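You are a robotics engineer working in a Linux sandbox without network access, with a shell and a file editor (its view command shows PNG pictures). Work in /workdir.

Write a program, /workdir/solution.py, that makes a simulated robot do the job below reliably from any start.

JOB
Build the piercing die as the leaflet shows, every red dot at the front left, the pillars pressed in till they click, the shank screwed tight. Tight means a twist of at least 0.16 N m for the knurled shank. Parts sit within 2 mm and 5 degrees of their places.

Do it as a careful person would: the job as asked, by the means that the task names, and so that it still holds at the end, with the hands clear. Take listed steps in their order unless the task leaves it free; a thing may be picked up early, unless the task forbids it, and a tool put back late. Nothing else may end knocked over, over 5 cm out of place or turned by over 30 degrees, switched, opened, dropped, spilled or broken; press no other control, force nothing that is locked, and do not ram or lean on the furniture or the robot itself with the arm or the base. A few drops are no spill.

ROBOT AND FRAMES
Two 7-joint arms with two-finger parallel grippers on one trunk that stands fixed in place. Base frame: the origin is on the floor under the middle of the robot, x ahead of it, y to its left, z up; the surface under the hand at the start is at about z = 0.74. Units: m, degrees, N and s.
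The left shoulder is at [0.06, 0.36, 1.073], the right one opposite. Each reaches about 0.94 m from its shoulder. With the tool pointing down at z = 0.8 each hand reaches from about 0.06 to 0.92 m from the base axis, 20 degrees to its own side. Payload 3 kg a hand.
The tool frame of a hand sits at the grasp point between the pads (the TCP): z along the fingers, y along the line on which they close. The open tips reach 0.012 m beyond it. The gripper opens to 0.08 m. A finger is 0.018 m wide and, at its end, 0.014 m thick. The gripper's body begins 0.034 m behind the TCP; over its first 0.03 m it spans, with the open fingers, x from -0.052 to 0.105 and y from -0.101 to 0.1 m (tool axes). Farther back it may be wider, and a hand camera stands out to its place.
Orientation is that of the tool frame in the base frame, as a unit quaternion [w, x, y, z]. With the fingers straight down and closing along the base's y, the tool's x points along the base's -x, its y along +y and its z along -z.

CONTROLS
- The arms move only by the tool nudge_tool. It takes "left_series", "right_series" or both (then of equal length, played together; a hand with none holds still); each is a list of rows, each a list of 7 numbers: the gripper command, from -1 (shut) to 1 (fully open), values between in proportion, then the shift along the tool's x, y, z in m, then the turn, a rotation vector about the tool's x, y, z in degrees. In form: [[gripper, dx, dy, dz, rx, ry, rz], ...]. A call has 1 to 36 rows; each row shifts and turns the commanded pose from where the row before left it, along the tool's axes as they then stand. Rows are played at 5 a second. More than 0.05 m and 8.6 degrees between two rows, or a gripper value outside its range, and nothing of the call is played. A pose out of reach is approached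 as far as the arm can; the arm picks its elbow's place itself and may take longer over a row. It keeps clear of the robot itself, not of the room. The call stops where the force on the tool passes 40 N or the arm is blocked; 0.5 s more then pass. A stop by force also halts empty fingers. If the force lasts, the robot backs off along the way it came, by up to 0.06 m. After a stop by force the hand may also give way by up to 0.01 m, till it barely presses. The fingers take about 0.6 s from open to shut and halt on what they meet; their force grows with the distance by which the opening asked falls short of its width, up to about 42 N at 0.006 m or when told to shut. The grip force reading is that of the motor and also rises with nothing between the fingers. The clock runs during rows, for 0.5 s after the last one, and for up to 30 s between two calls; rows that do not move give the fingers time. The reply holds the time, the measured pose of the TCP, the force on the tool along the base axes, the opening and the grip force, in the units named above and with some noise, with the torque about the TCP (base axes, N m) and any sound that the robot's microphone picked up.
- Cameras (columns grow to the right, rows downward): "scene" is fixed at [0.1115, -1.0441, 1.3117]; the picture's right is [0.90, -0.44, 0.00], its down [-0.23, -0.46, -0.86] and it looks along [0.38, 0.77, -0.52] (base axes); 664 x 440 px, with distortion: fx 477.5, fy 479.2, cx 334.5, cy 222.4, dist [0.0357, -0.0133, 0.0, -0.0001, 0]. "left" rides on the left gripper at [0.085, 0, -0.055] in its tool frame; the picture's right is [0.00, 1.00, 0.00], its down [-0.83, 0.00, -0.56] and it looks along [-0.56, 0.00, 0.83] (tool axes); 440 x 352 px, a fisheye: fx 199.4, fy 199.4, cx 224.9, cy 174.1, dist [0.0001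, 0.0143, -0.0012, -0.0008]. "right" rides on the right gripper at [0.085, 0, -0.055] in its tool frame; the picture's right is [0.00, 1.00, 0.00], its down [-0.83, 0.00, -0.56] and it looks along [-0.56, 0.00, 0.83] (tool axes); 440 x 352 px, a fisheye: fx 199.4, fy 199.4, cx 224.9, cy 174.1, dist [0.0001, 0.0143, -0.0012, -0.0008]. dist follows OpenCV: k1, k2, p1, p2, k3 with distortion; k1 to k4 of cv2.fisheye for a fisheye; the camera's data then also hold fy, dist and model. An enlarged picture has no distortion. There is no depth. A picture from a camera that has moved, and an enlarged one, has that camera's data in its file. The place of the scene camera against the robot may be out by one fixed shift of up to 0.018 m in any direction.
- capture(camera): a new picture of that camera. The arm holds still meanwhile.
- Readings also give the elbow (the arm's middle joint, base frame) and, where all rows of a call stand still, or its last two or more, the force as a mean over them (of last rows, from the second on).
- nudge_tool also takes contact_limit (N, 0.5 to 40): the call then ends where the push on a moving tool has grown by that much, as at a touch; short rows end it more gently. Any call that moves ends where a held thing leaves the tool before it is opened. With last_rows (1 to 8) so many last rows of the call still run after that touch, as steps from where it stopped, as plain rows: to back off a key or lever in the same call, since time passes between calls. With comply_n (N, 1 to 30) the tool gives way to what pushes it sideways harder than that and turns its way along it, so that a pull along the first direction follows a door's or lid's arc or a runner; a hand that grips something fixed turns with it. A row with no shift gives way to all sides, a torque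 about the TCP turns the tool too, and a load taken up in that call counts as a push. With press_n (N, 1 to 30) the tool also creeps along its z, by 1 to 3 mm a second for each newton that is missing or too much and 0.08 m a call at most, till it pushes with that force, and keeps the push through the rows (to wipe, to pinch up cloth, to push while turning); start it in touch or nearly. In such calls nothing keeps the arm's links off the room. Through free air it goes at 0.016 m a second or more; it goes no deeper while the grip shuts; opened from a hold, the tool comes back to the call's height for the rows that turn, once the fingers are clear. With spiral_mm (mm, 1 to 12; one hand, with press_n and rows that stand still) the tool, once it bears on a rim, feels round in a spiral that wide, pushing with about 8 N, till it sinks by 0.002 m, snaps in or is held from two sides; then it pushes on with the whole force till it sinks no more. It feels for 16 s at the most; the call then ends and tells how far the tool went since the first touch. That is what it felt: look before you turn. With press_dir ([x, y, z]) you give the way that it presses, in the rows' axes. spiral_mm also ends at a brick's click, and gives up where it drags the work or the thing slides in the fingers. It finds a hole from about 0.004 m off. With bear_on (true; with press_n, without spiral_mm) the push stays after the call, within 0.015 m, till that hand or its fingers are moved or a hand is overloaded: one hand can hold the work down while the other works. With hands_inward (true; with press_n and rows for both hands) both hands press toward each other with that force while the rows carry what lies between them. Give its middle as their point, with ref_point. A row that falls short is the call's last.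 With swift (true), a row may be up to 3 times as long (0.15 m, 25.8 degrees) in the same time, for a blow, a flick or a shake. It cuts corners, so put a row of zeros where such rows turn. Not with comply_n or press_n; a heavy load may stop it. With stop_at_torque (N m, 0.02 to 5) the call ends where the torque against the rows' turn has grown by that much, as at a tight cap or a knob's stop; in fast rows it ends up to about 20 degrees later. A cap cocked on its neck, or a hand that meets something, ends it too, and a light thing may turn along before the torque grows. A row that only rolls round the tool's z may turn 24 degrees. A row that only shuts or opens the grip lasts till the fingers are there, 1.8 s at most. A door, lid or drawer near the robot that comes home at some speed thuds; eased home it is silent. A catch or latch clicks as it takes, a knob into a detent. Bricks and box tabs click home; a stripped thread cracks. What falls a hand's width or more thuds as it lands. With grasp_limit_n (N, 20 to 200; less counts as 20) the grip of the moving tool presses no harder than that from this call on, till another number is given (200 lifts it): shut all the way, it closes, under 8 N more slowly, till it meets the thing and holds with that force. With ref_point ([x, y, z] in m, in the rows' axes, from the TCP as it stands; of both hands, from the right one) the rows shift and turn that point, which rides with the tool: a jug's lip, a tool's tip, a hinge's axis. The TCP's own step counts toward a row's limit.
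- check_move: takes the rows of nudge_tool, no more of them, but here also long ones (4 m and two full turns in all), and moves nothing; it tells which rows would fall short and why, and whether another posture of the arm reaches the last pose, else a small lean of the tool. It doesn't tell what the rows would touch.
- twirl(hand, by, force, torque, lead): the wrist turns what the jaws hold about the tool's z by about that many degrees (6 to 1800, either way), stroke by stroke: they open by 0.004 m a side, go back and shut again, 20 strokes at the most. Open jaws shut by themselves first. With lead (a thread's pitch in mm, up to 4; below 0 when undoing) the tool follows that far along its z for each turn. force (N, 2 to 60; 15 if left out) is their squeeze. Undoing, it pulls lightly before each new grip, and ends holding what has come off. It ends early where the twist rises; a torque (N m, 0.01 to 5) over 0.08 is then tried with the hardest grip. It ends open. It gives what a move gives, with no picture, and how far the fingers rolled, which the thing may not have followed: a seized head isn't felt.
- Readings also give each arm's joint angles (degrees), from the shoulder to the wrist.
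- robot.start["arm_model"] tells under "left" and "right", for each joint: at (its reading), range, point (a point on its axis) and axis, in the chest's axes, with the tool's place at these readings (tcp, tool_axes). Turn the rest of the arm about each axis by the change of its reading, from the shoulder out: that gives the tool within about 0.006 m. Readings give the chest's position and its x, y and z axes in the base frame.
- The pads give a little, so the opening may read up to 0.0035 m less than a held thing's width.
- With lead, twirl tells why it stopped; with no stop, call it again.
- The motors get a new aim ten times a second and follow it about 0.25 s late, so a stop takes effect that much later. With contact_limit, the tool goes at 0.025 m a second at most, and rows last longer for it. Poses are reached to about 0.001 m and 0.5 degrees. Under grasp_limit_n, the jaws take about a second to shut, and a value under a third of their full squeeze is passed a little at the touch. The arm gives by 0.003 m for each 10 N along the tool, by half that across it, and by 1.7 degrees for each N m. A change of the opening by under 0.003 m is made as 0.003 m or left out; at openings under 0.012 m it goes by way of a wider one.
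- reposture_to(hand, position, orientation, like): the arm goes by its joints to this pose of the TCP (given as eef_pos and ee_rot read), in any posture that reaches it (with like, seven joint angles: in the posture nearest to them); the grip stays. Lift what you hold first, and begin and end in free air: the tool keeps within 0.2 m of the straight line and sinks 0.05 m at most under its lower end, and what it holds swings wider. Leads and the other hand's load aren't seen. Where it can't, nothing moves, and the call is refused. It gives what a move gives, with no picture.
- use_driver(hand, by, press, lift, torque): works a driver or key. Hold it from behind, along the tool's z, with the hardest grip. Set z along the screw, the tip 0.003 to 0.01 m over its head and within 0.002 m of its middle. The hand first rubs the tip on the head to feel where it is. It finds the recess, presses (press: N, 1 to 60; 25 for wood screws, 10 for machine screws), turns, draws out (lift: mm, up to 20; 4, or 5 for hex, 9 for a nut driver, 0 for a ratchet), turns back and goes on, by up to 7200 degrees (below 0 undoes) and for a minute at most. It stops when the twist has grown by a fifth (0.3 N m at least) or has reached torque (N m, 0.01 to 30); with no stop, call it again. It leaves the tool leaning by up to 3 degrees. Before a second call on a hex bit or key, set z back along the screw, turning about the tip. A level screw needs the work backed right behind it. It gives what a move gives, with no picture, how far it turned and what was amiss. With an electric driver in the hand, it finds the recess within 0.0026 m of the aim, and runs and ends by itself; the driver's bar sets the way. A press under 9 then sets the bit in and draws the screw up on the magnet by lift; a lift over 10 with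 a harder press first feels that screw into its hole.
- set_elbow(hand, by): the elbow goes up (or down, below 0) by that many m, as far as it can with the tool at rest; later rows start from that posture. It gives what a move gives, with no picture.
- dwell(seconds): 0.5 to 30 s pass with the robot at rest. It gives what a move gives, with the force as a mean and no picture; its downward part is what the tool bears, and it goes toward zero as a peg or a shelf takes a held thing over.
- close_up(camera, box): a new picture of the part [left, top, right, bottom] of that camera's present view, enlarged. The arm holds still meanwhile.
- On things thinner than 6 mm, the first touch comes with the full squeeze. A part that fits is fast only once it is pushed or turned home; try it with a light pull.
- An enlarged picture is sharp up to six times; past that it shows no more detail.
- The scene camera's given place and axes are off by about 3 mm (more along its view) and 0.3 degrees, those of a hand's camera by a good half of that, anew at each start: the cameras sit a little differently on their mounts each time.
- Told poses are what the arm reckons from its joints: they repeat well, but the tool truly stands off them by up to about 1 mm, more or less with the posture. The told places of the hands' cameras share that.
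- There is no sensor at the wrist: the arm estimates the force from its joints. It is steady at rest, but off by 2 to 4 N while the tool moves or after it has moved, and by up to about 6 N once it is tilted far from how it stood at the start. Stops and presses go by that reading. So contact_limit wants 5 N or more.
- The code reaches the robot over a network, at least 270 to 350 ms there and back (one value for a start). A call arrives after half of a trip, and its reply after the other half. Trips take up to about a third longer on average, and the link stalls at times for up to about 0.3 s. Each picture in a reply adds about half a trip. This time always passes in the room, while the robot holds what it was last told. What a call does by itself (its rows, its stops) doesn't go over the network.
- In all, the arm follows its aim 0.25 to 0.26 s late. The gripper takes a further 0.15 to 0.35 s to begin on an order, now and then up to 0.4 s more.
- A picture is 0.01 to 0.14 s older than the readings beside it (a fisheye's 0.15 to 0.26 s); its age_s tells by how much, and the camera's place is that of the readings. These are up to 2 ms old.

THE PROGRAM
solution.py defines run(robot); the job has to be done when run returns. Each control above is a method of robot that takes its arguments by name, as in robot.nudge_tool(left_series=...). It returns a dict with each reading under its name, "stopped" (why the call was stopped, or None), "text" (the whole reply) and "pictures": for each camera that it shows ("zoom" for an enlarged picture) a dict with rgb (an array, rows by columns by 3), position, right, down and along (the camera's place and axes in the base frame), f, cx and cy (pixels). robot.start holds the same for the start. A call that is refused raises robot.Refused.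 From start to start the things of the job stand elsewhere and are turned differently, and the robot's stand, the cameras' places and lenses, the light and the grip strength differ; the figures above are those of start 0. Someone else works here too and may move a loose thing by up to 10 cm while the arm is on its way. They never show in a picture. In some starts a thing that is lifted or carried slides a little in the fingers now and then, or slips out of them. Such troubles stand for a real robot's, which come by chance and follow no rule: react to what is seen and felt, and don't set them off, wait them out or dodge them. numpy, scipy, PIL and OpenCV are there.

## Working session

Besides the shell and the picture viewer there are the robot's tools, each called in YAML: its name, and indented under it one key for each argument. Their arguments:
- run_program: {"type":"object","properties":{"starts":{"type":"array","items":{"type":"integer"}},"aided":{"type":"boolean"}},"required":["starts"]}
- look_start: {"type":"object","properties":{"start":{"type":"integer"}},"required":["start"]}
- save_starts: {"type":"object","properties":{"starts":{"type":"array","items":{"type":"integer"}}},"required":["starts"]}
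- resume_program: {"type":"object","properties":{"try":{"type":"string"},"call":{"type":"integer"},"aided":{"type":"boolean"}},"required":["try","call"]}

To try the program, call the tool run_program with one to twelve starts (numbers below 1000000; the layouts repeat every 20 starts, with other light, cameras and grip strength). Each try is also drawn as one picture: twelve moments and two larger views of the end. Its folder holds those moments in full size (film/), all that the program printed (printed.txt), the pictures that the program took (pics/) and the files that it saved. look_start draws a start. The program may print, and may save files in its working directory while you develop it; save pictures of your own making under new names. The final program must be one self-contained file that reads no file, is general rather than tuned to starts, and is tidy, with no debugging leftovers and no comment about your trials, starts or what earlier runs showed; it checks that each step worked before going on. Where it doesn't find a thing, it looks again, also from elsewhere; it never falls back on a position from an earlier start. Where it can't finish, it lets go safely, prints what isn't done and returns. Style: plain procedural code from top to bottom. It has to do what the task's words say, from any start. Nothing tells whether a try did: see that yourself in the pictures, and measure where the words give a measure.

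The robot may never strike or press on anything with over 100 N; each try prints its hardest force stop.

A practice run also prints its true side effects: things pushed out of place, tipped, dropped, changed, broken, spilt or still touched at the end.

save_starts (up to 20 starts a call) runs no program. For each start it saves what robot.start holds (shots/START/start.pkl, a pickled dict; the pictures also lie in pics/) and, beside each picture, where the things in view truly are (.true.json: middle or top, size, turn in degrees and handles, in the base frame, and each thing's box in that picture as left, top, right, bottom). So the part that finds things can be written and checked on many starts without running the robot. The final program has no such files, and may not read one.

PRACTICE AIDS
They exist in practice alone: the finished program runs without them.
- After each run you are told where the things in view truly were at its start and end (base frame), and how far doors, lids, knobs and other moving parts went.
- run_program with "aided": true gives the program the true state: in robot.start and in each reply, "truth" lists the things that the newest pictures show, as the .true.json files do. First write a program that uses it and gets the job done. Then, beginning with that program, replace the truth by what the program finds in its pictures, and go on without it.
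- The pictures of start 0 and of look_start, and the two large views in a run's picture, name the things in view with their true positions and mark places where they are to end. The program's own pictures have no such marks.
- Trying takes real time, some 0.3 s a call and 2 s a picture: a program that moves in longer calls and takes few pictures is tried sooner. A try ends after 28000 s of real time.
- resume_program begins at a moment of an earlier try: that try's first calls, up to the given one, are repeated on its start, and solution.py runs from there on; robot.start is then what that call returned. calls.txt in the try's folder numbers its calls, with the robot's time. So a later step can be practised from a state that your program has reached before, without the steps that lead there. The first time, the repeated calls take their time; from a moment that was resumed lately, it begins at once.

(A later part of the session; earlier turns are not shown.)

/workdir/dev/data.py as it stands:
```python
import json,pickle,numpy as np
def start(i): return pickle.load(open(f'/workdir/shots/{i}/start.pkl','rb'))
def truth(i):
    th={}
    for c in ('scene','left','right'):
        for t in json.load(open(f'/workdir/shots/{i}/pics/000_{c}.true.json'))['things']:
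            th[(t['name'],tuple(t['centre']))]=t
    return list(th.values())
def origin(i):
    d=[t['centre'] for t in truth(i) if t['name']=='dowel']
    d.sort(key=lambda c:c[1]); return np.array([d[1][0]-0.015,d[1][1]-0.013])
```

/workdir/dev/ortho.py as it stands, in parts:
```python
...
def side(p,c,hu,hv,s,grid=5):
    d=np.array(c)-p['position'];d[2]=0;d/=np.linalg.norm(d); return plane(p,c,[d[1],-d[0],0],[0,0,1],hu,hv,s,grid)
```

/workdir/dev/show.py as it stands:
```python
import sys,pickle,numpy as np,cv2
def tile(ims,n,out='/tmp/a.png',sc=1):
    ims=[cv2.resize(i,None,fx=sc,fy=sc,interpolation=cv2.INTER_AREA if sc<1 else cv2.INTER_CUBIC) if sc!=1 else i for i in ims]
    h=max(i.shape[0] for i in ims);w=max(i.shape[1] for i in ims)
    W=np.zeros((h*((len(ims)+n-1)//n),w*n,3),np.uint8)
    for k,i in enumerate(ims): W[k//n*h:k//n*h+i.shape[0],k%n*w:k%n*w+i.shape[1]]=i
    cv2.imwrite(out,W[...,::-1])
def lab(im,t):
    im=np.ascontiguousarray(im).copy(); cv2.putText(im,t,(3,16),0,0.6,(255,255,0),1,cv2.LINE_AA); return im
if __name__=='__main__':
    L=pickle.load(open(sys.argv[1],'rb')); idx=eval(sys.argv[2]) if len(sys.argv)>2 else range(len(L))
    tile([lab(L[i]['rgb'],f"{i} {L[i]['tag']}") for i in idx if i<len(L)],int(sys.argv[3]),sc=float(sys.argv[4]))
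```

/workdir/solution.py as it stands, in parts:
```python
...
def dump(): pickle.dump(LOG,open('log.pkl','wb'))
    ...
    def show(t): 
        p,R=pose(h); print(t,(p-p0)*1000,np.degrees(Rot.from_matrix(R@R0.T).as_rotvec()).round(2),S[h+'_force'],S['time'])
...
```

View /tmp/a.png

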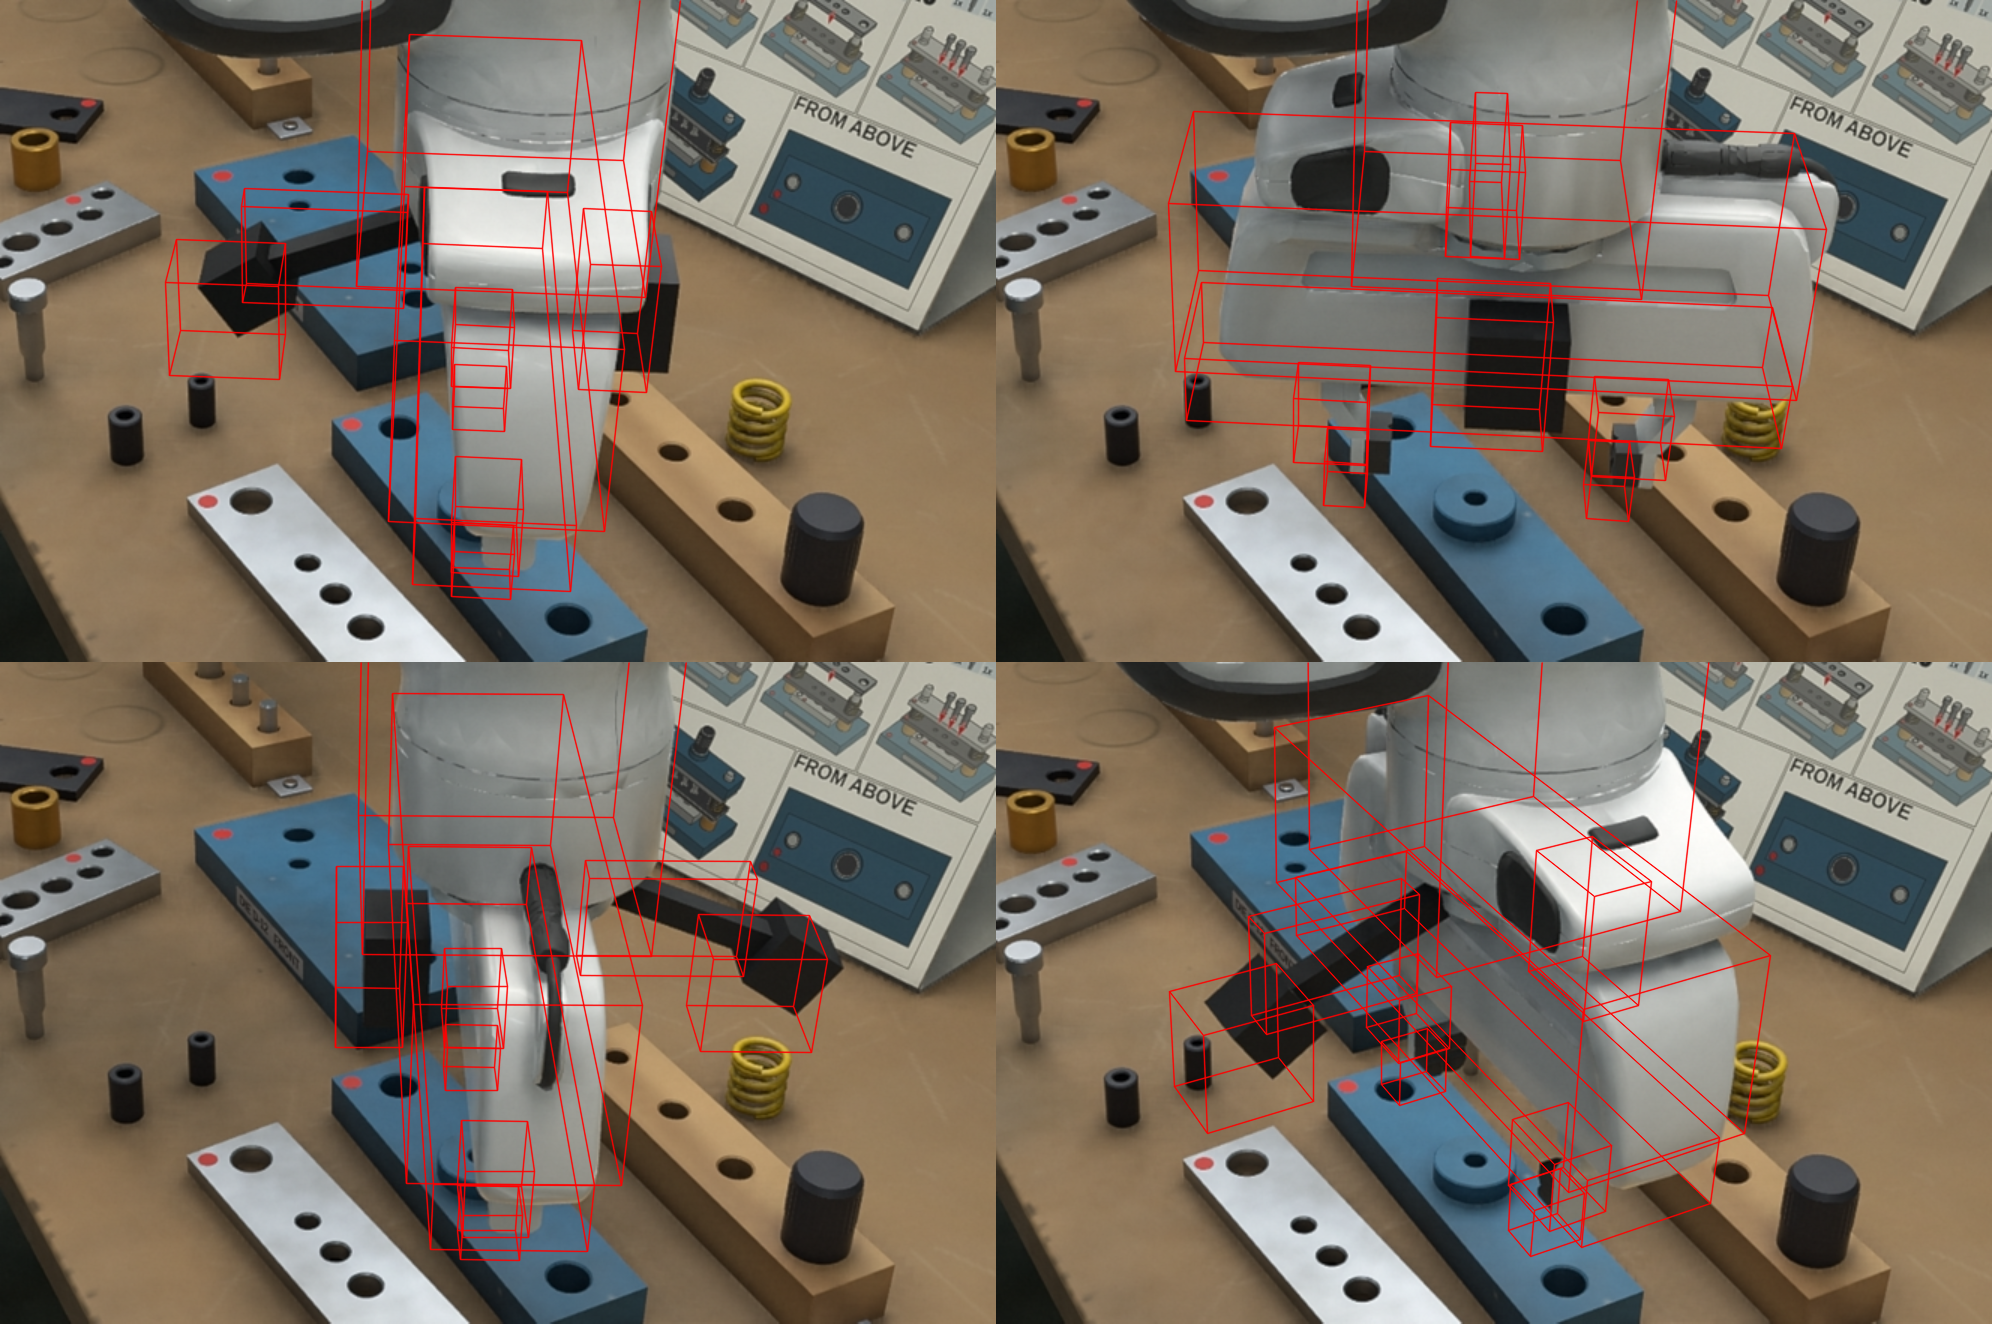

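View /tmp/b.png

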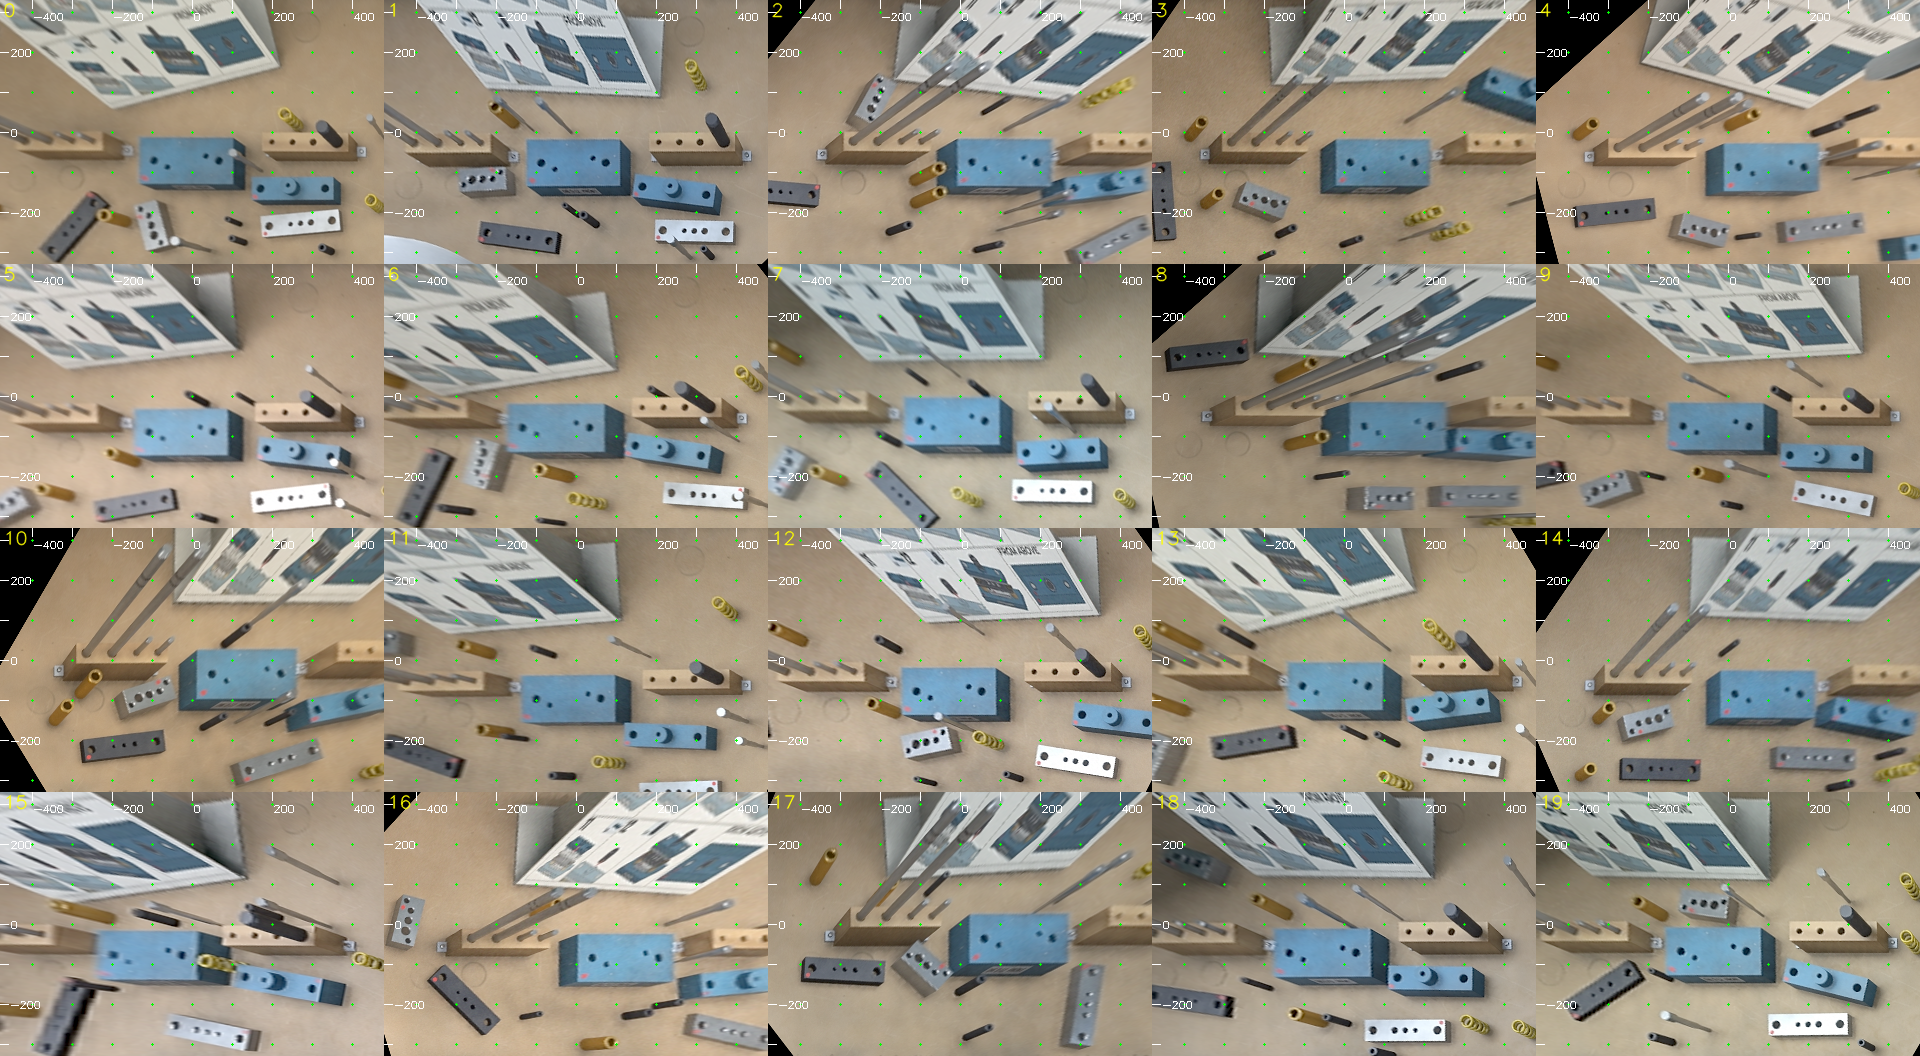

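```bash
cd /workdir
cat > dev/s1.py <<'E'
"""Build the piercing die: find the parts with the hand cameras, then fit them in the leaflet's order.

Lengths are in metres unless marked MM. A pose is a 4 x 4 matrix. A thing's own frame lies in the middle
of its underside with z up; a plate's x runs along it and its red dot is at -x, -y.
"""
import cv2
import numpy as np
from scipy.spatial.transform import Rotation

MM = 0.001
TABLE = 0.74
UP = np.array([0.0, 0.0, 1.0])
SIDE = {"left": 1, "right": -1}

ROBOT = None
READ = {}      # the newest readings
ARM = {}       # for each hand: commanded pose, finger command, camera mount, held thing
THINGS = []    # everything that is known to stand on the bench


class Trouble(Exception):
    """A step did not work out."""


# ---------------------------------------------------------------- poses

def shift(x=0.0, y=0.0, z=0.0):
    pose = np.eye(4)
    pose[:3, 3] = x, y, z
    return pose


def turn(axis, degrees):
    c, s = np.cos(np.radians(degrees)), np.sin(np.radians(degrees))
    i, j = {"x": (1, 2), "y": (2, 0), "z": (0, 1)}[axis]
    pose = np.eye(4)
    pose[i, i], pose[i, j], pose[j, i], pose[j, j] = c, -s, s, c
    return pose


def twist(step):
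    """The pose made of a shift step[:3] and a rotation vector step[3:] in radians."""
    pose = shift(*step[:3])
    pose[:3, :3] = cv2.Rodrigues(np.array(step[3:], float))[0]
    return pose


def inverse(pose):
    back = np.eye(4)
    back[:3, :3] = pose[:3, :3].T
    back[:3, 3] = -pose[:3, :3].T @ pose[:3, 3]
    return back


def apply(pose, points):
    return np.asarray(points) @ pose[:3, :3].T + pose[:3, 3]


def rotation_between(a, b):
    """The rotation vector from pose a to pose b in the axes of a, in degrees."""
    return np.degrees(Rotation.from_matrix(a[:3, :3].T @ b[:3, :3]).as_rotvec())


def wrap(degrees):
    return (degrees + 180) % 360 - 180


def yaw_of(pose):
    """How far a pose is turned about the vertical, judged by its y axis."""
    return float(np.degrees(np.arctan2(-pose[0, 1], pose[1, 1])))


def tilt_of(pose):
    return float(np.degrees(np.arccos(np.clip(pose[2, 2], -1, 1))))


def tool_pose(position, yaw=0.0, pitch=0.0):
    """Fingers down and turned by yaw; a positive pitch raises the camera's side."""
    return shift(*position) @ turn("z", yaw) @ turn("y", 180 + pitch)


def lifted(pose, height):
    return shift(z=height) @ pose


E
cat > dev/s3.py <<'E'
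# ---------------------------------------------------------------- the arms

def note(reply):
    READ.update({key: value for key, value in reply.items() if key != "pictures"})
    return reply


def measured(hand):
    w, x, y, z = READ[hand + "_ee_rot"]
    pose = shift(*READ[hand + "_eef_pos"])
    pose[:3, :3] = Rotation.from_quat([x, y, z, w]).as_matrix()
    return pose


def joints_of(hand):
    return np.array(READ[hand + "_joint angles"], float)


def set_up(robot):
    global ROBOT
    ROBOT = robot
    note(robot.start)
    THINGS.clear()
    for hand in SIDE:
        model = robot.start["arm_model"][hand]
        chest = shift(*READ["chest position"])
        chest[:3, :3] = np.array(READ["chest axes"]).T
        tool = shift(*model["tcp"])
        tool[:3, :3] = Rotation.from_matrix(np.array(model["tool_axes"]).T).as_matrix()
        axes = np.array(model["axis"]) @ chest[:3, :3].T
        lens = robot.start["pictures"][hand]
        ARM[hand] = {"aim": measured(hand), "gap": READ[hand + "_width"], "held": None,
                     "mount": np.eye(4), "calibrated": False, "lens": lens,
                     "camera": inverse(measured(hand)) @ camera_pose(lens),
                     "at": np.array(model["at"]), "range": np.array(model["range"]), "tool": chest @ tool,
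                     "points": apply(chest, model["point"]),
                     "axes": axes / np.linalg.norm(axes, axis=1, keepdims=True)}


def between(a, b, share):
    pose = a @ twist(np.r_[0, 0, 0, np.radians(rotation_between(a, b)) * share])
    pose[:3, 3] = a[:3, 3] + share * (b[:3, 3] - a[:3, 3])
    return pose


def rows_along(start, poses, gap, step=0.04, spin=8.0):
    """The rows that lead from start through the poses."""
    rows = []
    for goal in poses:
        count = int(np.ceil(max(np.linalg.norm(goal[:3, 3] - start[:3, 3]) / step,
                                np.linalg.norm(rotation_between(start, goal)) / spin, 1)))
        before = start
        for i in range(count):
            pose = between(start, goal, (i + 1) / count)
            rows.append([float(np.clip(gap / 0.04 - 1, -1, 1))] + apply(inverse(before), pose[:3, 3]).tolist()
                        + rotation_between(before, pose).tolist())
            before = pose
        start = goal
    return rows


def move(hand, *poses, step=0.04, rest=0, **options):
    """Lead the tool through the poses. Returns why it was stopped, or None."""
    arm = ARM[hand]
    rows = rows_along(arm["aim"], poses, arm["gap"], step)
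    rows += [rows[0][:1] + [0.0] * 6] * rest
    for first in range(0, len(rows), 36):
        reply = note(ROBOT.nudge_tool(**{hand + "_series": rows[first:first + 36]}, **options))
        if reply["stopped"]:
            arm["aim"] = measured(hand)
            return reply["stopped"]
    arm["aim"] = poses[-1]
    return None


# ---------------------------------------------------------------- the cameras

def camera_pose(picture):
    pose = shift(*picture["position"])
    pose[:3, :3] = Rotation.from_matrix(np.c_[picture["right"], picture["down"], picture["along"]]).as_matrix()
    return pose


def fisheye_pixels(lens, slopes):
    """Where directions, given as right and down over along, show in the plain picture."""
    radius = np.linalg.norm(slopes, axis=1, keepdims=True) + 1e-9
    angle = np.arctan(radius)
    angle = angle * (1 + sum(k * angle ** (2 * i + 2) for i, k in enumerate(lens["dist"])))
    return slopes / radius * angle * lens["f"] + [lens["cx"], lens["cy"]]


def box_for(lens, middle, half):
    """The box whose enlargement shows a square of directions."""
    height, width = lens["rgb"].shape[:2]
    centre = fisheye_pixels(lens, middle[None])[0]
    low = fisheye_pixels(lens, middle - np.diag([half, half])).diagonal().copy()
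    high = fisheye_pixels(lens, middle + np.diag([half, half])).diagonal().copy()
    for _ in range(8):
        corners = np.array([[x, y] for x in (low[0], high[0]) for y in (low[1], high[1])])
        angles = (corners - [lens["cx"], lens["cy"]]) / lens["f"]
        radius = np.linalg.norm(angles, axis=1, keepdims=True) + 1e-9
        slopes = angles / radius * np.tan(np.minimum(radius, 1.25))
        low = centre + (low - centre) * np.clip(half / np.maximum(middle - slopes.min(0), 1e-3), 0.7, 1.3) ** 0.7
        high = centre + (high - centre) * np.clip(half / np.maximum(slopes.max(0) - middle, 1e-3), 0.7, 1.3) ** 0.7
    low = np.clip(low, 0, [width - 12, height - 12])
    high = np.clip(high, low + 12, [width, height])
    return [round(float(v), 1) for v in (*low, *high)]


def photo(hand, points):
    """An enlarged picture from the hand's camera that just shows these points."""
    arm = ARM[hand]
    seen = apply(inverse(measured(hand) @ arm["camera"]), points)
    slopes = np.clip(seen[:, :2] / np.maximum(seen[:, 2:], 0.02), [-1.5, -1.25], [1.5, 0.9])
    half = max(np.ptp(slopes, axis=0).max() / 2, 0.15)
    box = box_for(arm["lens"], (slopes.min(0) + slopes.max(0)) / 2, half)
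    zoom = ROBOT.close_up(camera=hand, box=box)["pictures"]["zoom"]
    told = camera_pose(zoom)
    picture = {"rgb": np.asarray(zoom["rgb"]), "f": zoom["f"], "centre": np.array([zoom["cx"], zoom["cy"]]),
               "told": told, "pose": told @ arm["mount"], "tool": told @ inverse(arm["camera"]),
               "hand": hand, "width": READ[hand + "_width"]}
    DEBUG_keep(picture)  # DEBUG
    return picture


def project(picture, points):
    seen = apply(inverse(picture["pose"]), points)
    return picture["f"] * seen[..., :2] / np.maximum(seen[..., 2:], 1e-3) + picture["centre"]


def around(middle, reach):
    return np.asarray(middle) + reach * np.array([[1, 0, 0], [-1, 0, 0], [0, 1, 0], [0, -1, 0]])


E
cat > dev/dbg.py <<'E'
import pickle, time
np.set_printoptions(suppress=True, precision=4, linewidth=200)
DEBUG_LOG = []
def DEBUG_keep(picture):
    picture["n"] = len(DEBUG_LOG); picture["time"] = READ["time"]
    DEBUG_LOG.append(picture)
def DEBUG_dump():
    out = []
    for p in DEBUG_LOG:
        q = {k: v for k, v in p.items() if k in ("f", "centre", "told", "pose", "tool", "hand", "width", "n", "time", "tag", "things", "fits")}
        q["jpg"] = cv2.imencode(".jpg", p["rgb"][..., ::-1], [cv2.IMWRITE_JPEG_QUALITY, 97, cv2.IMWRITE_JPEG_SAMPLING_FACTOR, cv2.IMWRITE_JPEG_SAMPLING_FACTOR_444])[1]
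        out.append(q)
    pickle.dump(out, open("log.pkl", "wb"))

E
cat > dev/e4.py <<'E'
def run(robot):
    set_up(robot)
    PARK={"left":tool_pose([0.33,0.55,1.1]),"right":tool_pose([0.33,-0.6,1.1])}
    for hand in SIDE:
        a=ARM[hand]["aim"]; move(hand,lifted(a,max(0,1.08-a[2,3])),PARK[hand])
    for hand,ys in (("left",(0.3,0.1)),("right",(-0.1,-0.3,-0.5,-0.7))):
        spots=[(0.62,y) for y in ys]+[(0.42,y) for y in ys[::-1]]
        if hand=="right": spots=spots[::-1][len(ys):][::1]+spots[::-1][:len(ys)]; spots=[(0.62,y) for y in ys[::-1]]+[(0.42,y) for y in ys]
        for x,y in spots:
            s=move(hand,tool_pose([x,y,1.06],0,10),rest=2)
            print(hand,x,y,s,(measured(hand)-ARM[hand]["aim"])[:3,3]*1000,joints_of(hand))
            photo(hand,around([x-0.03,y,TABLE],0.21))
            if x>0.5: photo(hand,around([x+0.14,y,TABLE],0.21))
        move(hand,PARK[hand])
    DEBUG_dump()
E
cat dev/s1.py dev/s3.py dev/dbg.py dev/e4.py > solution.py
```

```text
(no output)
```

run_program:
  starts: [7]

```text
start 7: the program ran to its end; ended at 52 s after 34 calls; force stops 0; side effects: none; picture: runs/006_start7/film.png
truly, at the start (base frame, m): dowel middle [0.715, 0.063, 0.775], turned -90.0 degrees; stop collar middle [0.553, 0.112, 0.755], turned -37.0 degrees; pillar spring middle [0.502, -0.214, 0.756], turned 81.0 degrees; dowel middle [0.715, 0.017, 0.775], turned -90.0 degrees; stop collar middle [0.847, 0.22, 0.755], turned -66.0 degrees; pillar spring middle [0.499, -0.585, 0.756], turned -145.0 degrees; small die button middle [0.79, -0.092, 0.753], turned -92.0 degrees; small punch middle [0.808, -0.171, 0.768], turned -153.0 degrees; medium die button middle [0.763, -0.237, 0.753], turned 163.0 degrees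; medium punch middle [0.568, -0.75, 0.768], turned -21.0 degrees; large die button middle [0.643, -0.024, 0.753], turned -26.0 degrees; large punch middle [0.674, -0.451, 0.768], turned -13.0 degrees; die block middle [0.565, 0.22, 0.748], turned -32.0 degrees; stripper plate middle [0.513, -0.04, 0.744], turned -135.0 degrees; punch plate middle [0.523, -0.406, 0.745], turned -91.0 degrees; upper die shoe middle [0.606, -0.435, 0.756], turned -87.0 degrees
truly, at the end (base frame, m): dowel middle [0.715, 0.063, 0.775], turned -90.0 degrees; stop collar middle [0.553, 0.112, 0.755], turned -37.0 degrees; pillar spring middle [0.502, -0.214, 0.756], turned 81.0 degrees; dowel middle [0.715, 0.017, 0.775], turned -90.0 degrees; stop collar middle [0.847, 0.22, 0.755], turned -66.0 degrees; pillar spring middle [0.499, -0.585, 0.756], turned -145.0 degrees; small die button middle [0.79, -0.092, 0.753], turned -92.0 degrees; small punch middle [0.808, -0.171, 0.768], turned -153.0 degrees; medium die button middle [0.763, -0.237, 0.753], turned 163.0 degrees; medium punch middle [0.568, -0.75, 0.768], turned -21.0 degrees; large die button middle [0.643, -0.024, 0.753], turned -26.0 degrees; large punch middle [0.674, -0.451, 0.768], turned -13.0 degrees; die block middle [0.565, 0.22, 0.748], turned -32.0 degrees; stripper plate middle [0.513, -0.04, 0.744], turned -135.0 degrees; punch plate middle [0.523, -0.406, 0.745], turned -91.0 degrees; upper die shoe middle [0.606, -0.435, 0.756], turned -87.0 degrees
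left 0.62 0.3 None [ 0.8 -0.1  0.2] [  2.9   8.9   3.1 107.    0.5  73.8   6. ]
left 0.62 0.1 None [ 0.3 -0.5  0.9] [14.4 18.4 10.7 94.1  1.  76.8 24.4]
left 0.42 0.1 None [ 0.3 -0.4  0.4] [ 18.  -12.6  15.  132.3   9.2  68.7  28.2]
left 0.42 0.3 None [0.5 0.2 0.9] [  8.  -25.5   0.6 144.5   1.9  71.    7.7]
right 0.62 -0.7 None [ 0.8 -0.3  0.7] [ -5.6  28.6 -31.3  83.1   9.1  80.6 -37. ]
right 0.62 -0.5 None [0.  0.5 0.1] [ 10.6  12.4 -25.9 103.8   2.9  74.7 -16.3]
right 0.62 -0.3 None [0.2 0.1 0.2] [ 21.3   9.4 -16.5 106.8   3.7  74.2   3.5]
right 0.62 -0.1 None [-0.3  0.3  0.3] [ 34.5  18.5 -12.4  94.1   8.   77.2  19.9]
right 0.42 -0.1 None [ 0.  -0.3  0.3] [ 40.  -12.4  -6.1 132.6   4.7  68.1  32.1]
right 0.42 -0.3 None [ 0.4 -0.5  0.9] [ 29.4 -27.  -19.2 144.4  -6.6  71.3  15.5]
right 0.42 -0.5 None [ 0.  -0.5  1.1] [ 18.2 -26.9 -34.9 140.8 -17.9  72.7  -5.4]
right 0.42 -0.7 None [ 0.1 -0.5  1.1] [ 15.9  -7.1 -55.4 123.2 -12.9  69.3 -33.4]
```

```bash
cd /workdir; cat >> dev/show.py <<'E'
def load(path):
    L=pickle.load(open(path if path.endswith('pkl') else path+'/log.pkl','rb'))
    for p in L:
        if 'jpg' in p: p['rgb']=np.ascontiguousarray(cv2.imdecode(p.pop('jpg'),1)[...,::-1])
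    return L
E
D=$(ls -d runs/* | tail -1); python3 - <<E
import sys; sys.path.insert(0,'dev')
from show import *
L=load('$D'); tile([lab(p['rgb'],f"{p['n']} f{p['f']:.0f}") for p in L],6,sc=.75)
E
```

```text
(no output)
```

View /tmp/a.png

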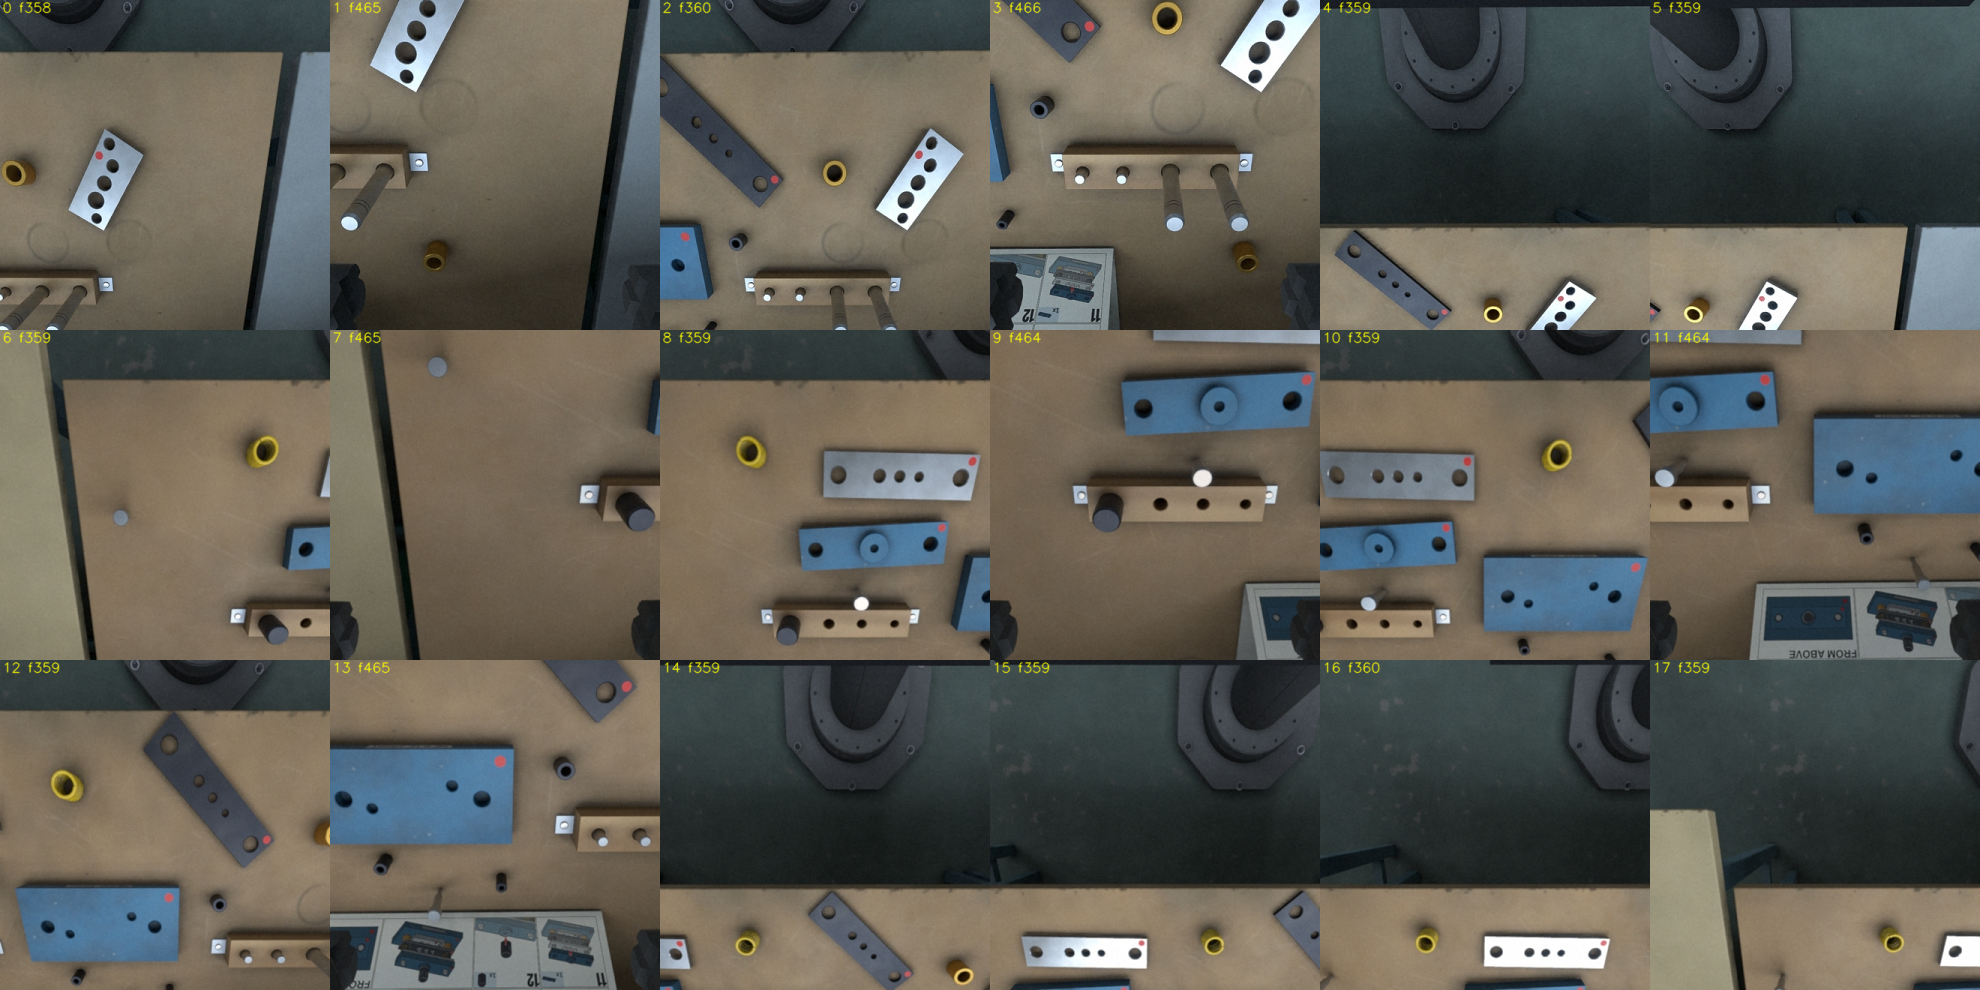

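```bash
cd /workdir; cat > dev/s3b.py <<'E'
# ---------------------------------------------------------------- reach

def forward(hand, joints):
    """The tool's pose, and a point on each joint's axis with that axis, for these joint angles."""
    arm = ARM[hand]
    rotation, offset = np.eye(3), np.zeros(3)
    points, axes = [], []
    for point, axis, angle in zip(arm["points"], arm["axes"], np.radians(joints - arm["at"])):
        points.append(rotation @ point + offset)
        axes.append(rotation @ axis)
        rotation = rotation @ cv2.Rodrigues(axis * angle)[0]
        offset = points[-1] - rotation @ point
    pose = shift(*offset)
    pose[:3, :3] = rotation
    return pose @ arm["tool"], np.array(points), np.array(axes)


def heading(hand, pose):
    away = pose[:3, 3] - ARM[hand]["points"][0]
    return float(np.degrees(np.arctan2(away[1], away[0])))


def unwound_yaw(hand, pose):
    """The pose's yaw, on that full turn which the wrist can take."""
    middle = heading(hand, pose) - 45 * SIDE[hand]
    return middle + wrap(yaw_of(pose) - middle)


def posture(hand, pose):
    """Elbow-up joint angles that reach the pose, or None."""
    arm = ARM[hand]
    swing = -SIDE[hand] * heading(hand, pose)
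    rest = np.array([swing, 15, 0, 110, 0, 55, swing + SIDE[hand] * unwound_yaw(hand, pose)])
    joints = rest.copy()
    for i in range(30):
        tool, points, axes = forward(hand, joints)
        miss = np.r_[pose[:3, 3] - tool[:3, 3], 0.3 * cv2.Rodrigues(pose[:3, :3] @ tool[:3, :3].T)[0].ravel()]
        if i > 3 and np.linalg.norm(miss) < 0.5 * MM:
            return joints
        jacobian = np.r_[np.cross(axes, tool[:3, 3] - points).T, 0.3 * axes.T]
        solver = jacobian.T @ np.linalg.inv(jacobian @ jacobian.T + 1e-4 * np.eye(6))
        pull = np.radians(rest - joints) * [0, 0, 0.3, 0, 0, 0, 0] * (i < 4)
        step = np.degrees(solver @ (miss - jacobian @ pull) + pull)
        joints = np.clip(joints + step / max(1, np.abs(step).max() / 25), *arm["range"].T)
    return None


def strain(hand, pose):
    """0 for a pose in easy reach, up to 1 near a limit of the arm, more for one that it should not take."""
    wrist = pose[:3, 3] - 0.207 * pose[:3, 2] - ARM[hand]["points"][0]
    along = wrist @ pose[:3, 2]
    stretch = np.hypot(along, np.linalg.norm(wrist - along * pose[:3, 2]) - 0.088)
    joints = posture(hand, pose) if stretch < 0.713 else None
    if joints is None:
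        return 9.0
    room = np.minimum(joints - ARM[hand]["range"][:, 0], ARM[hand]["range"][:, 1] - joints)
    return float(max(0, (stretch - 0.66) / 0.053, (25 - room.min()) / 20))


E
cat > dev/e4.py <<'E'
def run(robot):
    set_up(robot)
    d=[t['centre'] for t in robot.start['truth'] if t['name']=='dowel']; d.sort(key=lambda c:c[1]); shoe=np.array(d[1])-[0.04,0.253,0]
    PARK={"left":tool_pose([0.33,0.55,1.1]),"right":tool_pose([0.33,-0.6,1.1])}
    for hand in SIDE:
        a=ARM[hand]["aim"]; move(hand,lifted(a,max(0,1.08-a[2,3])),PARK[hand])
    for rnd,(x0,ys) in enumerate(((0.56,(0.32,0.1,-0.1,-0.3,-0.5,-0.7)),(shoe[0]+0.08,shoe[1]+np.array([0.5,0.3,0.1,-0.1,-0.3,-0.5])))):
        for hand in SIDE:
            for y in ys:
                if (y>0)!=(hand=='left'): continue
                x=x0
                while strain(hand,tool_pose([x,y,1.06],0,10))>0.8: x-=0.02
                s=move(hand,tool_pose([x,y,1.06],0,10),rest=2)
                e=(measured(hand)-ARM[hand]["aim"])[:3,3]*1000
                if s or abs(e).max()>2: print(hand,x,y,s,e,joints_of(hand),posture(hand,ARM[hand]["aim"]))
                for dx in(-0.13,0.08): photo(hand,around([x0+dx,y,TABLE],0.2))
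            move(hand,PARK[hand])
    DEBUG_dump()
E
cat dev/s1.py dev/s3.py dev/s3b.py dev/dbg.py dev/e4.py > solution.py
```

```text
(no output)
```

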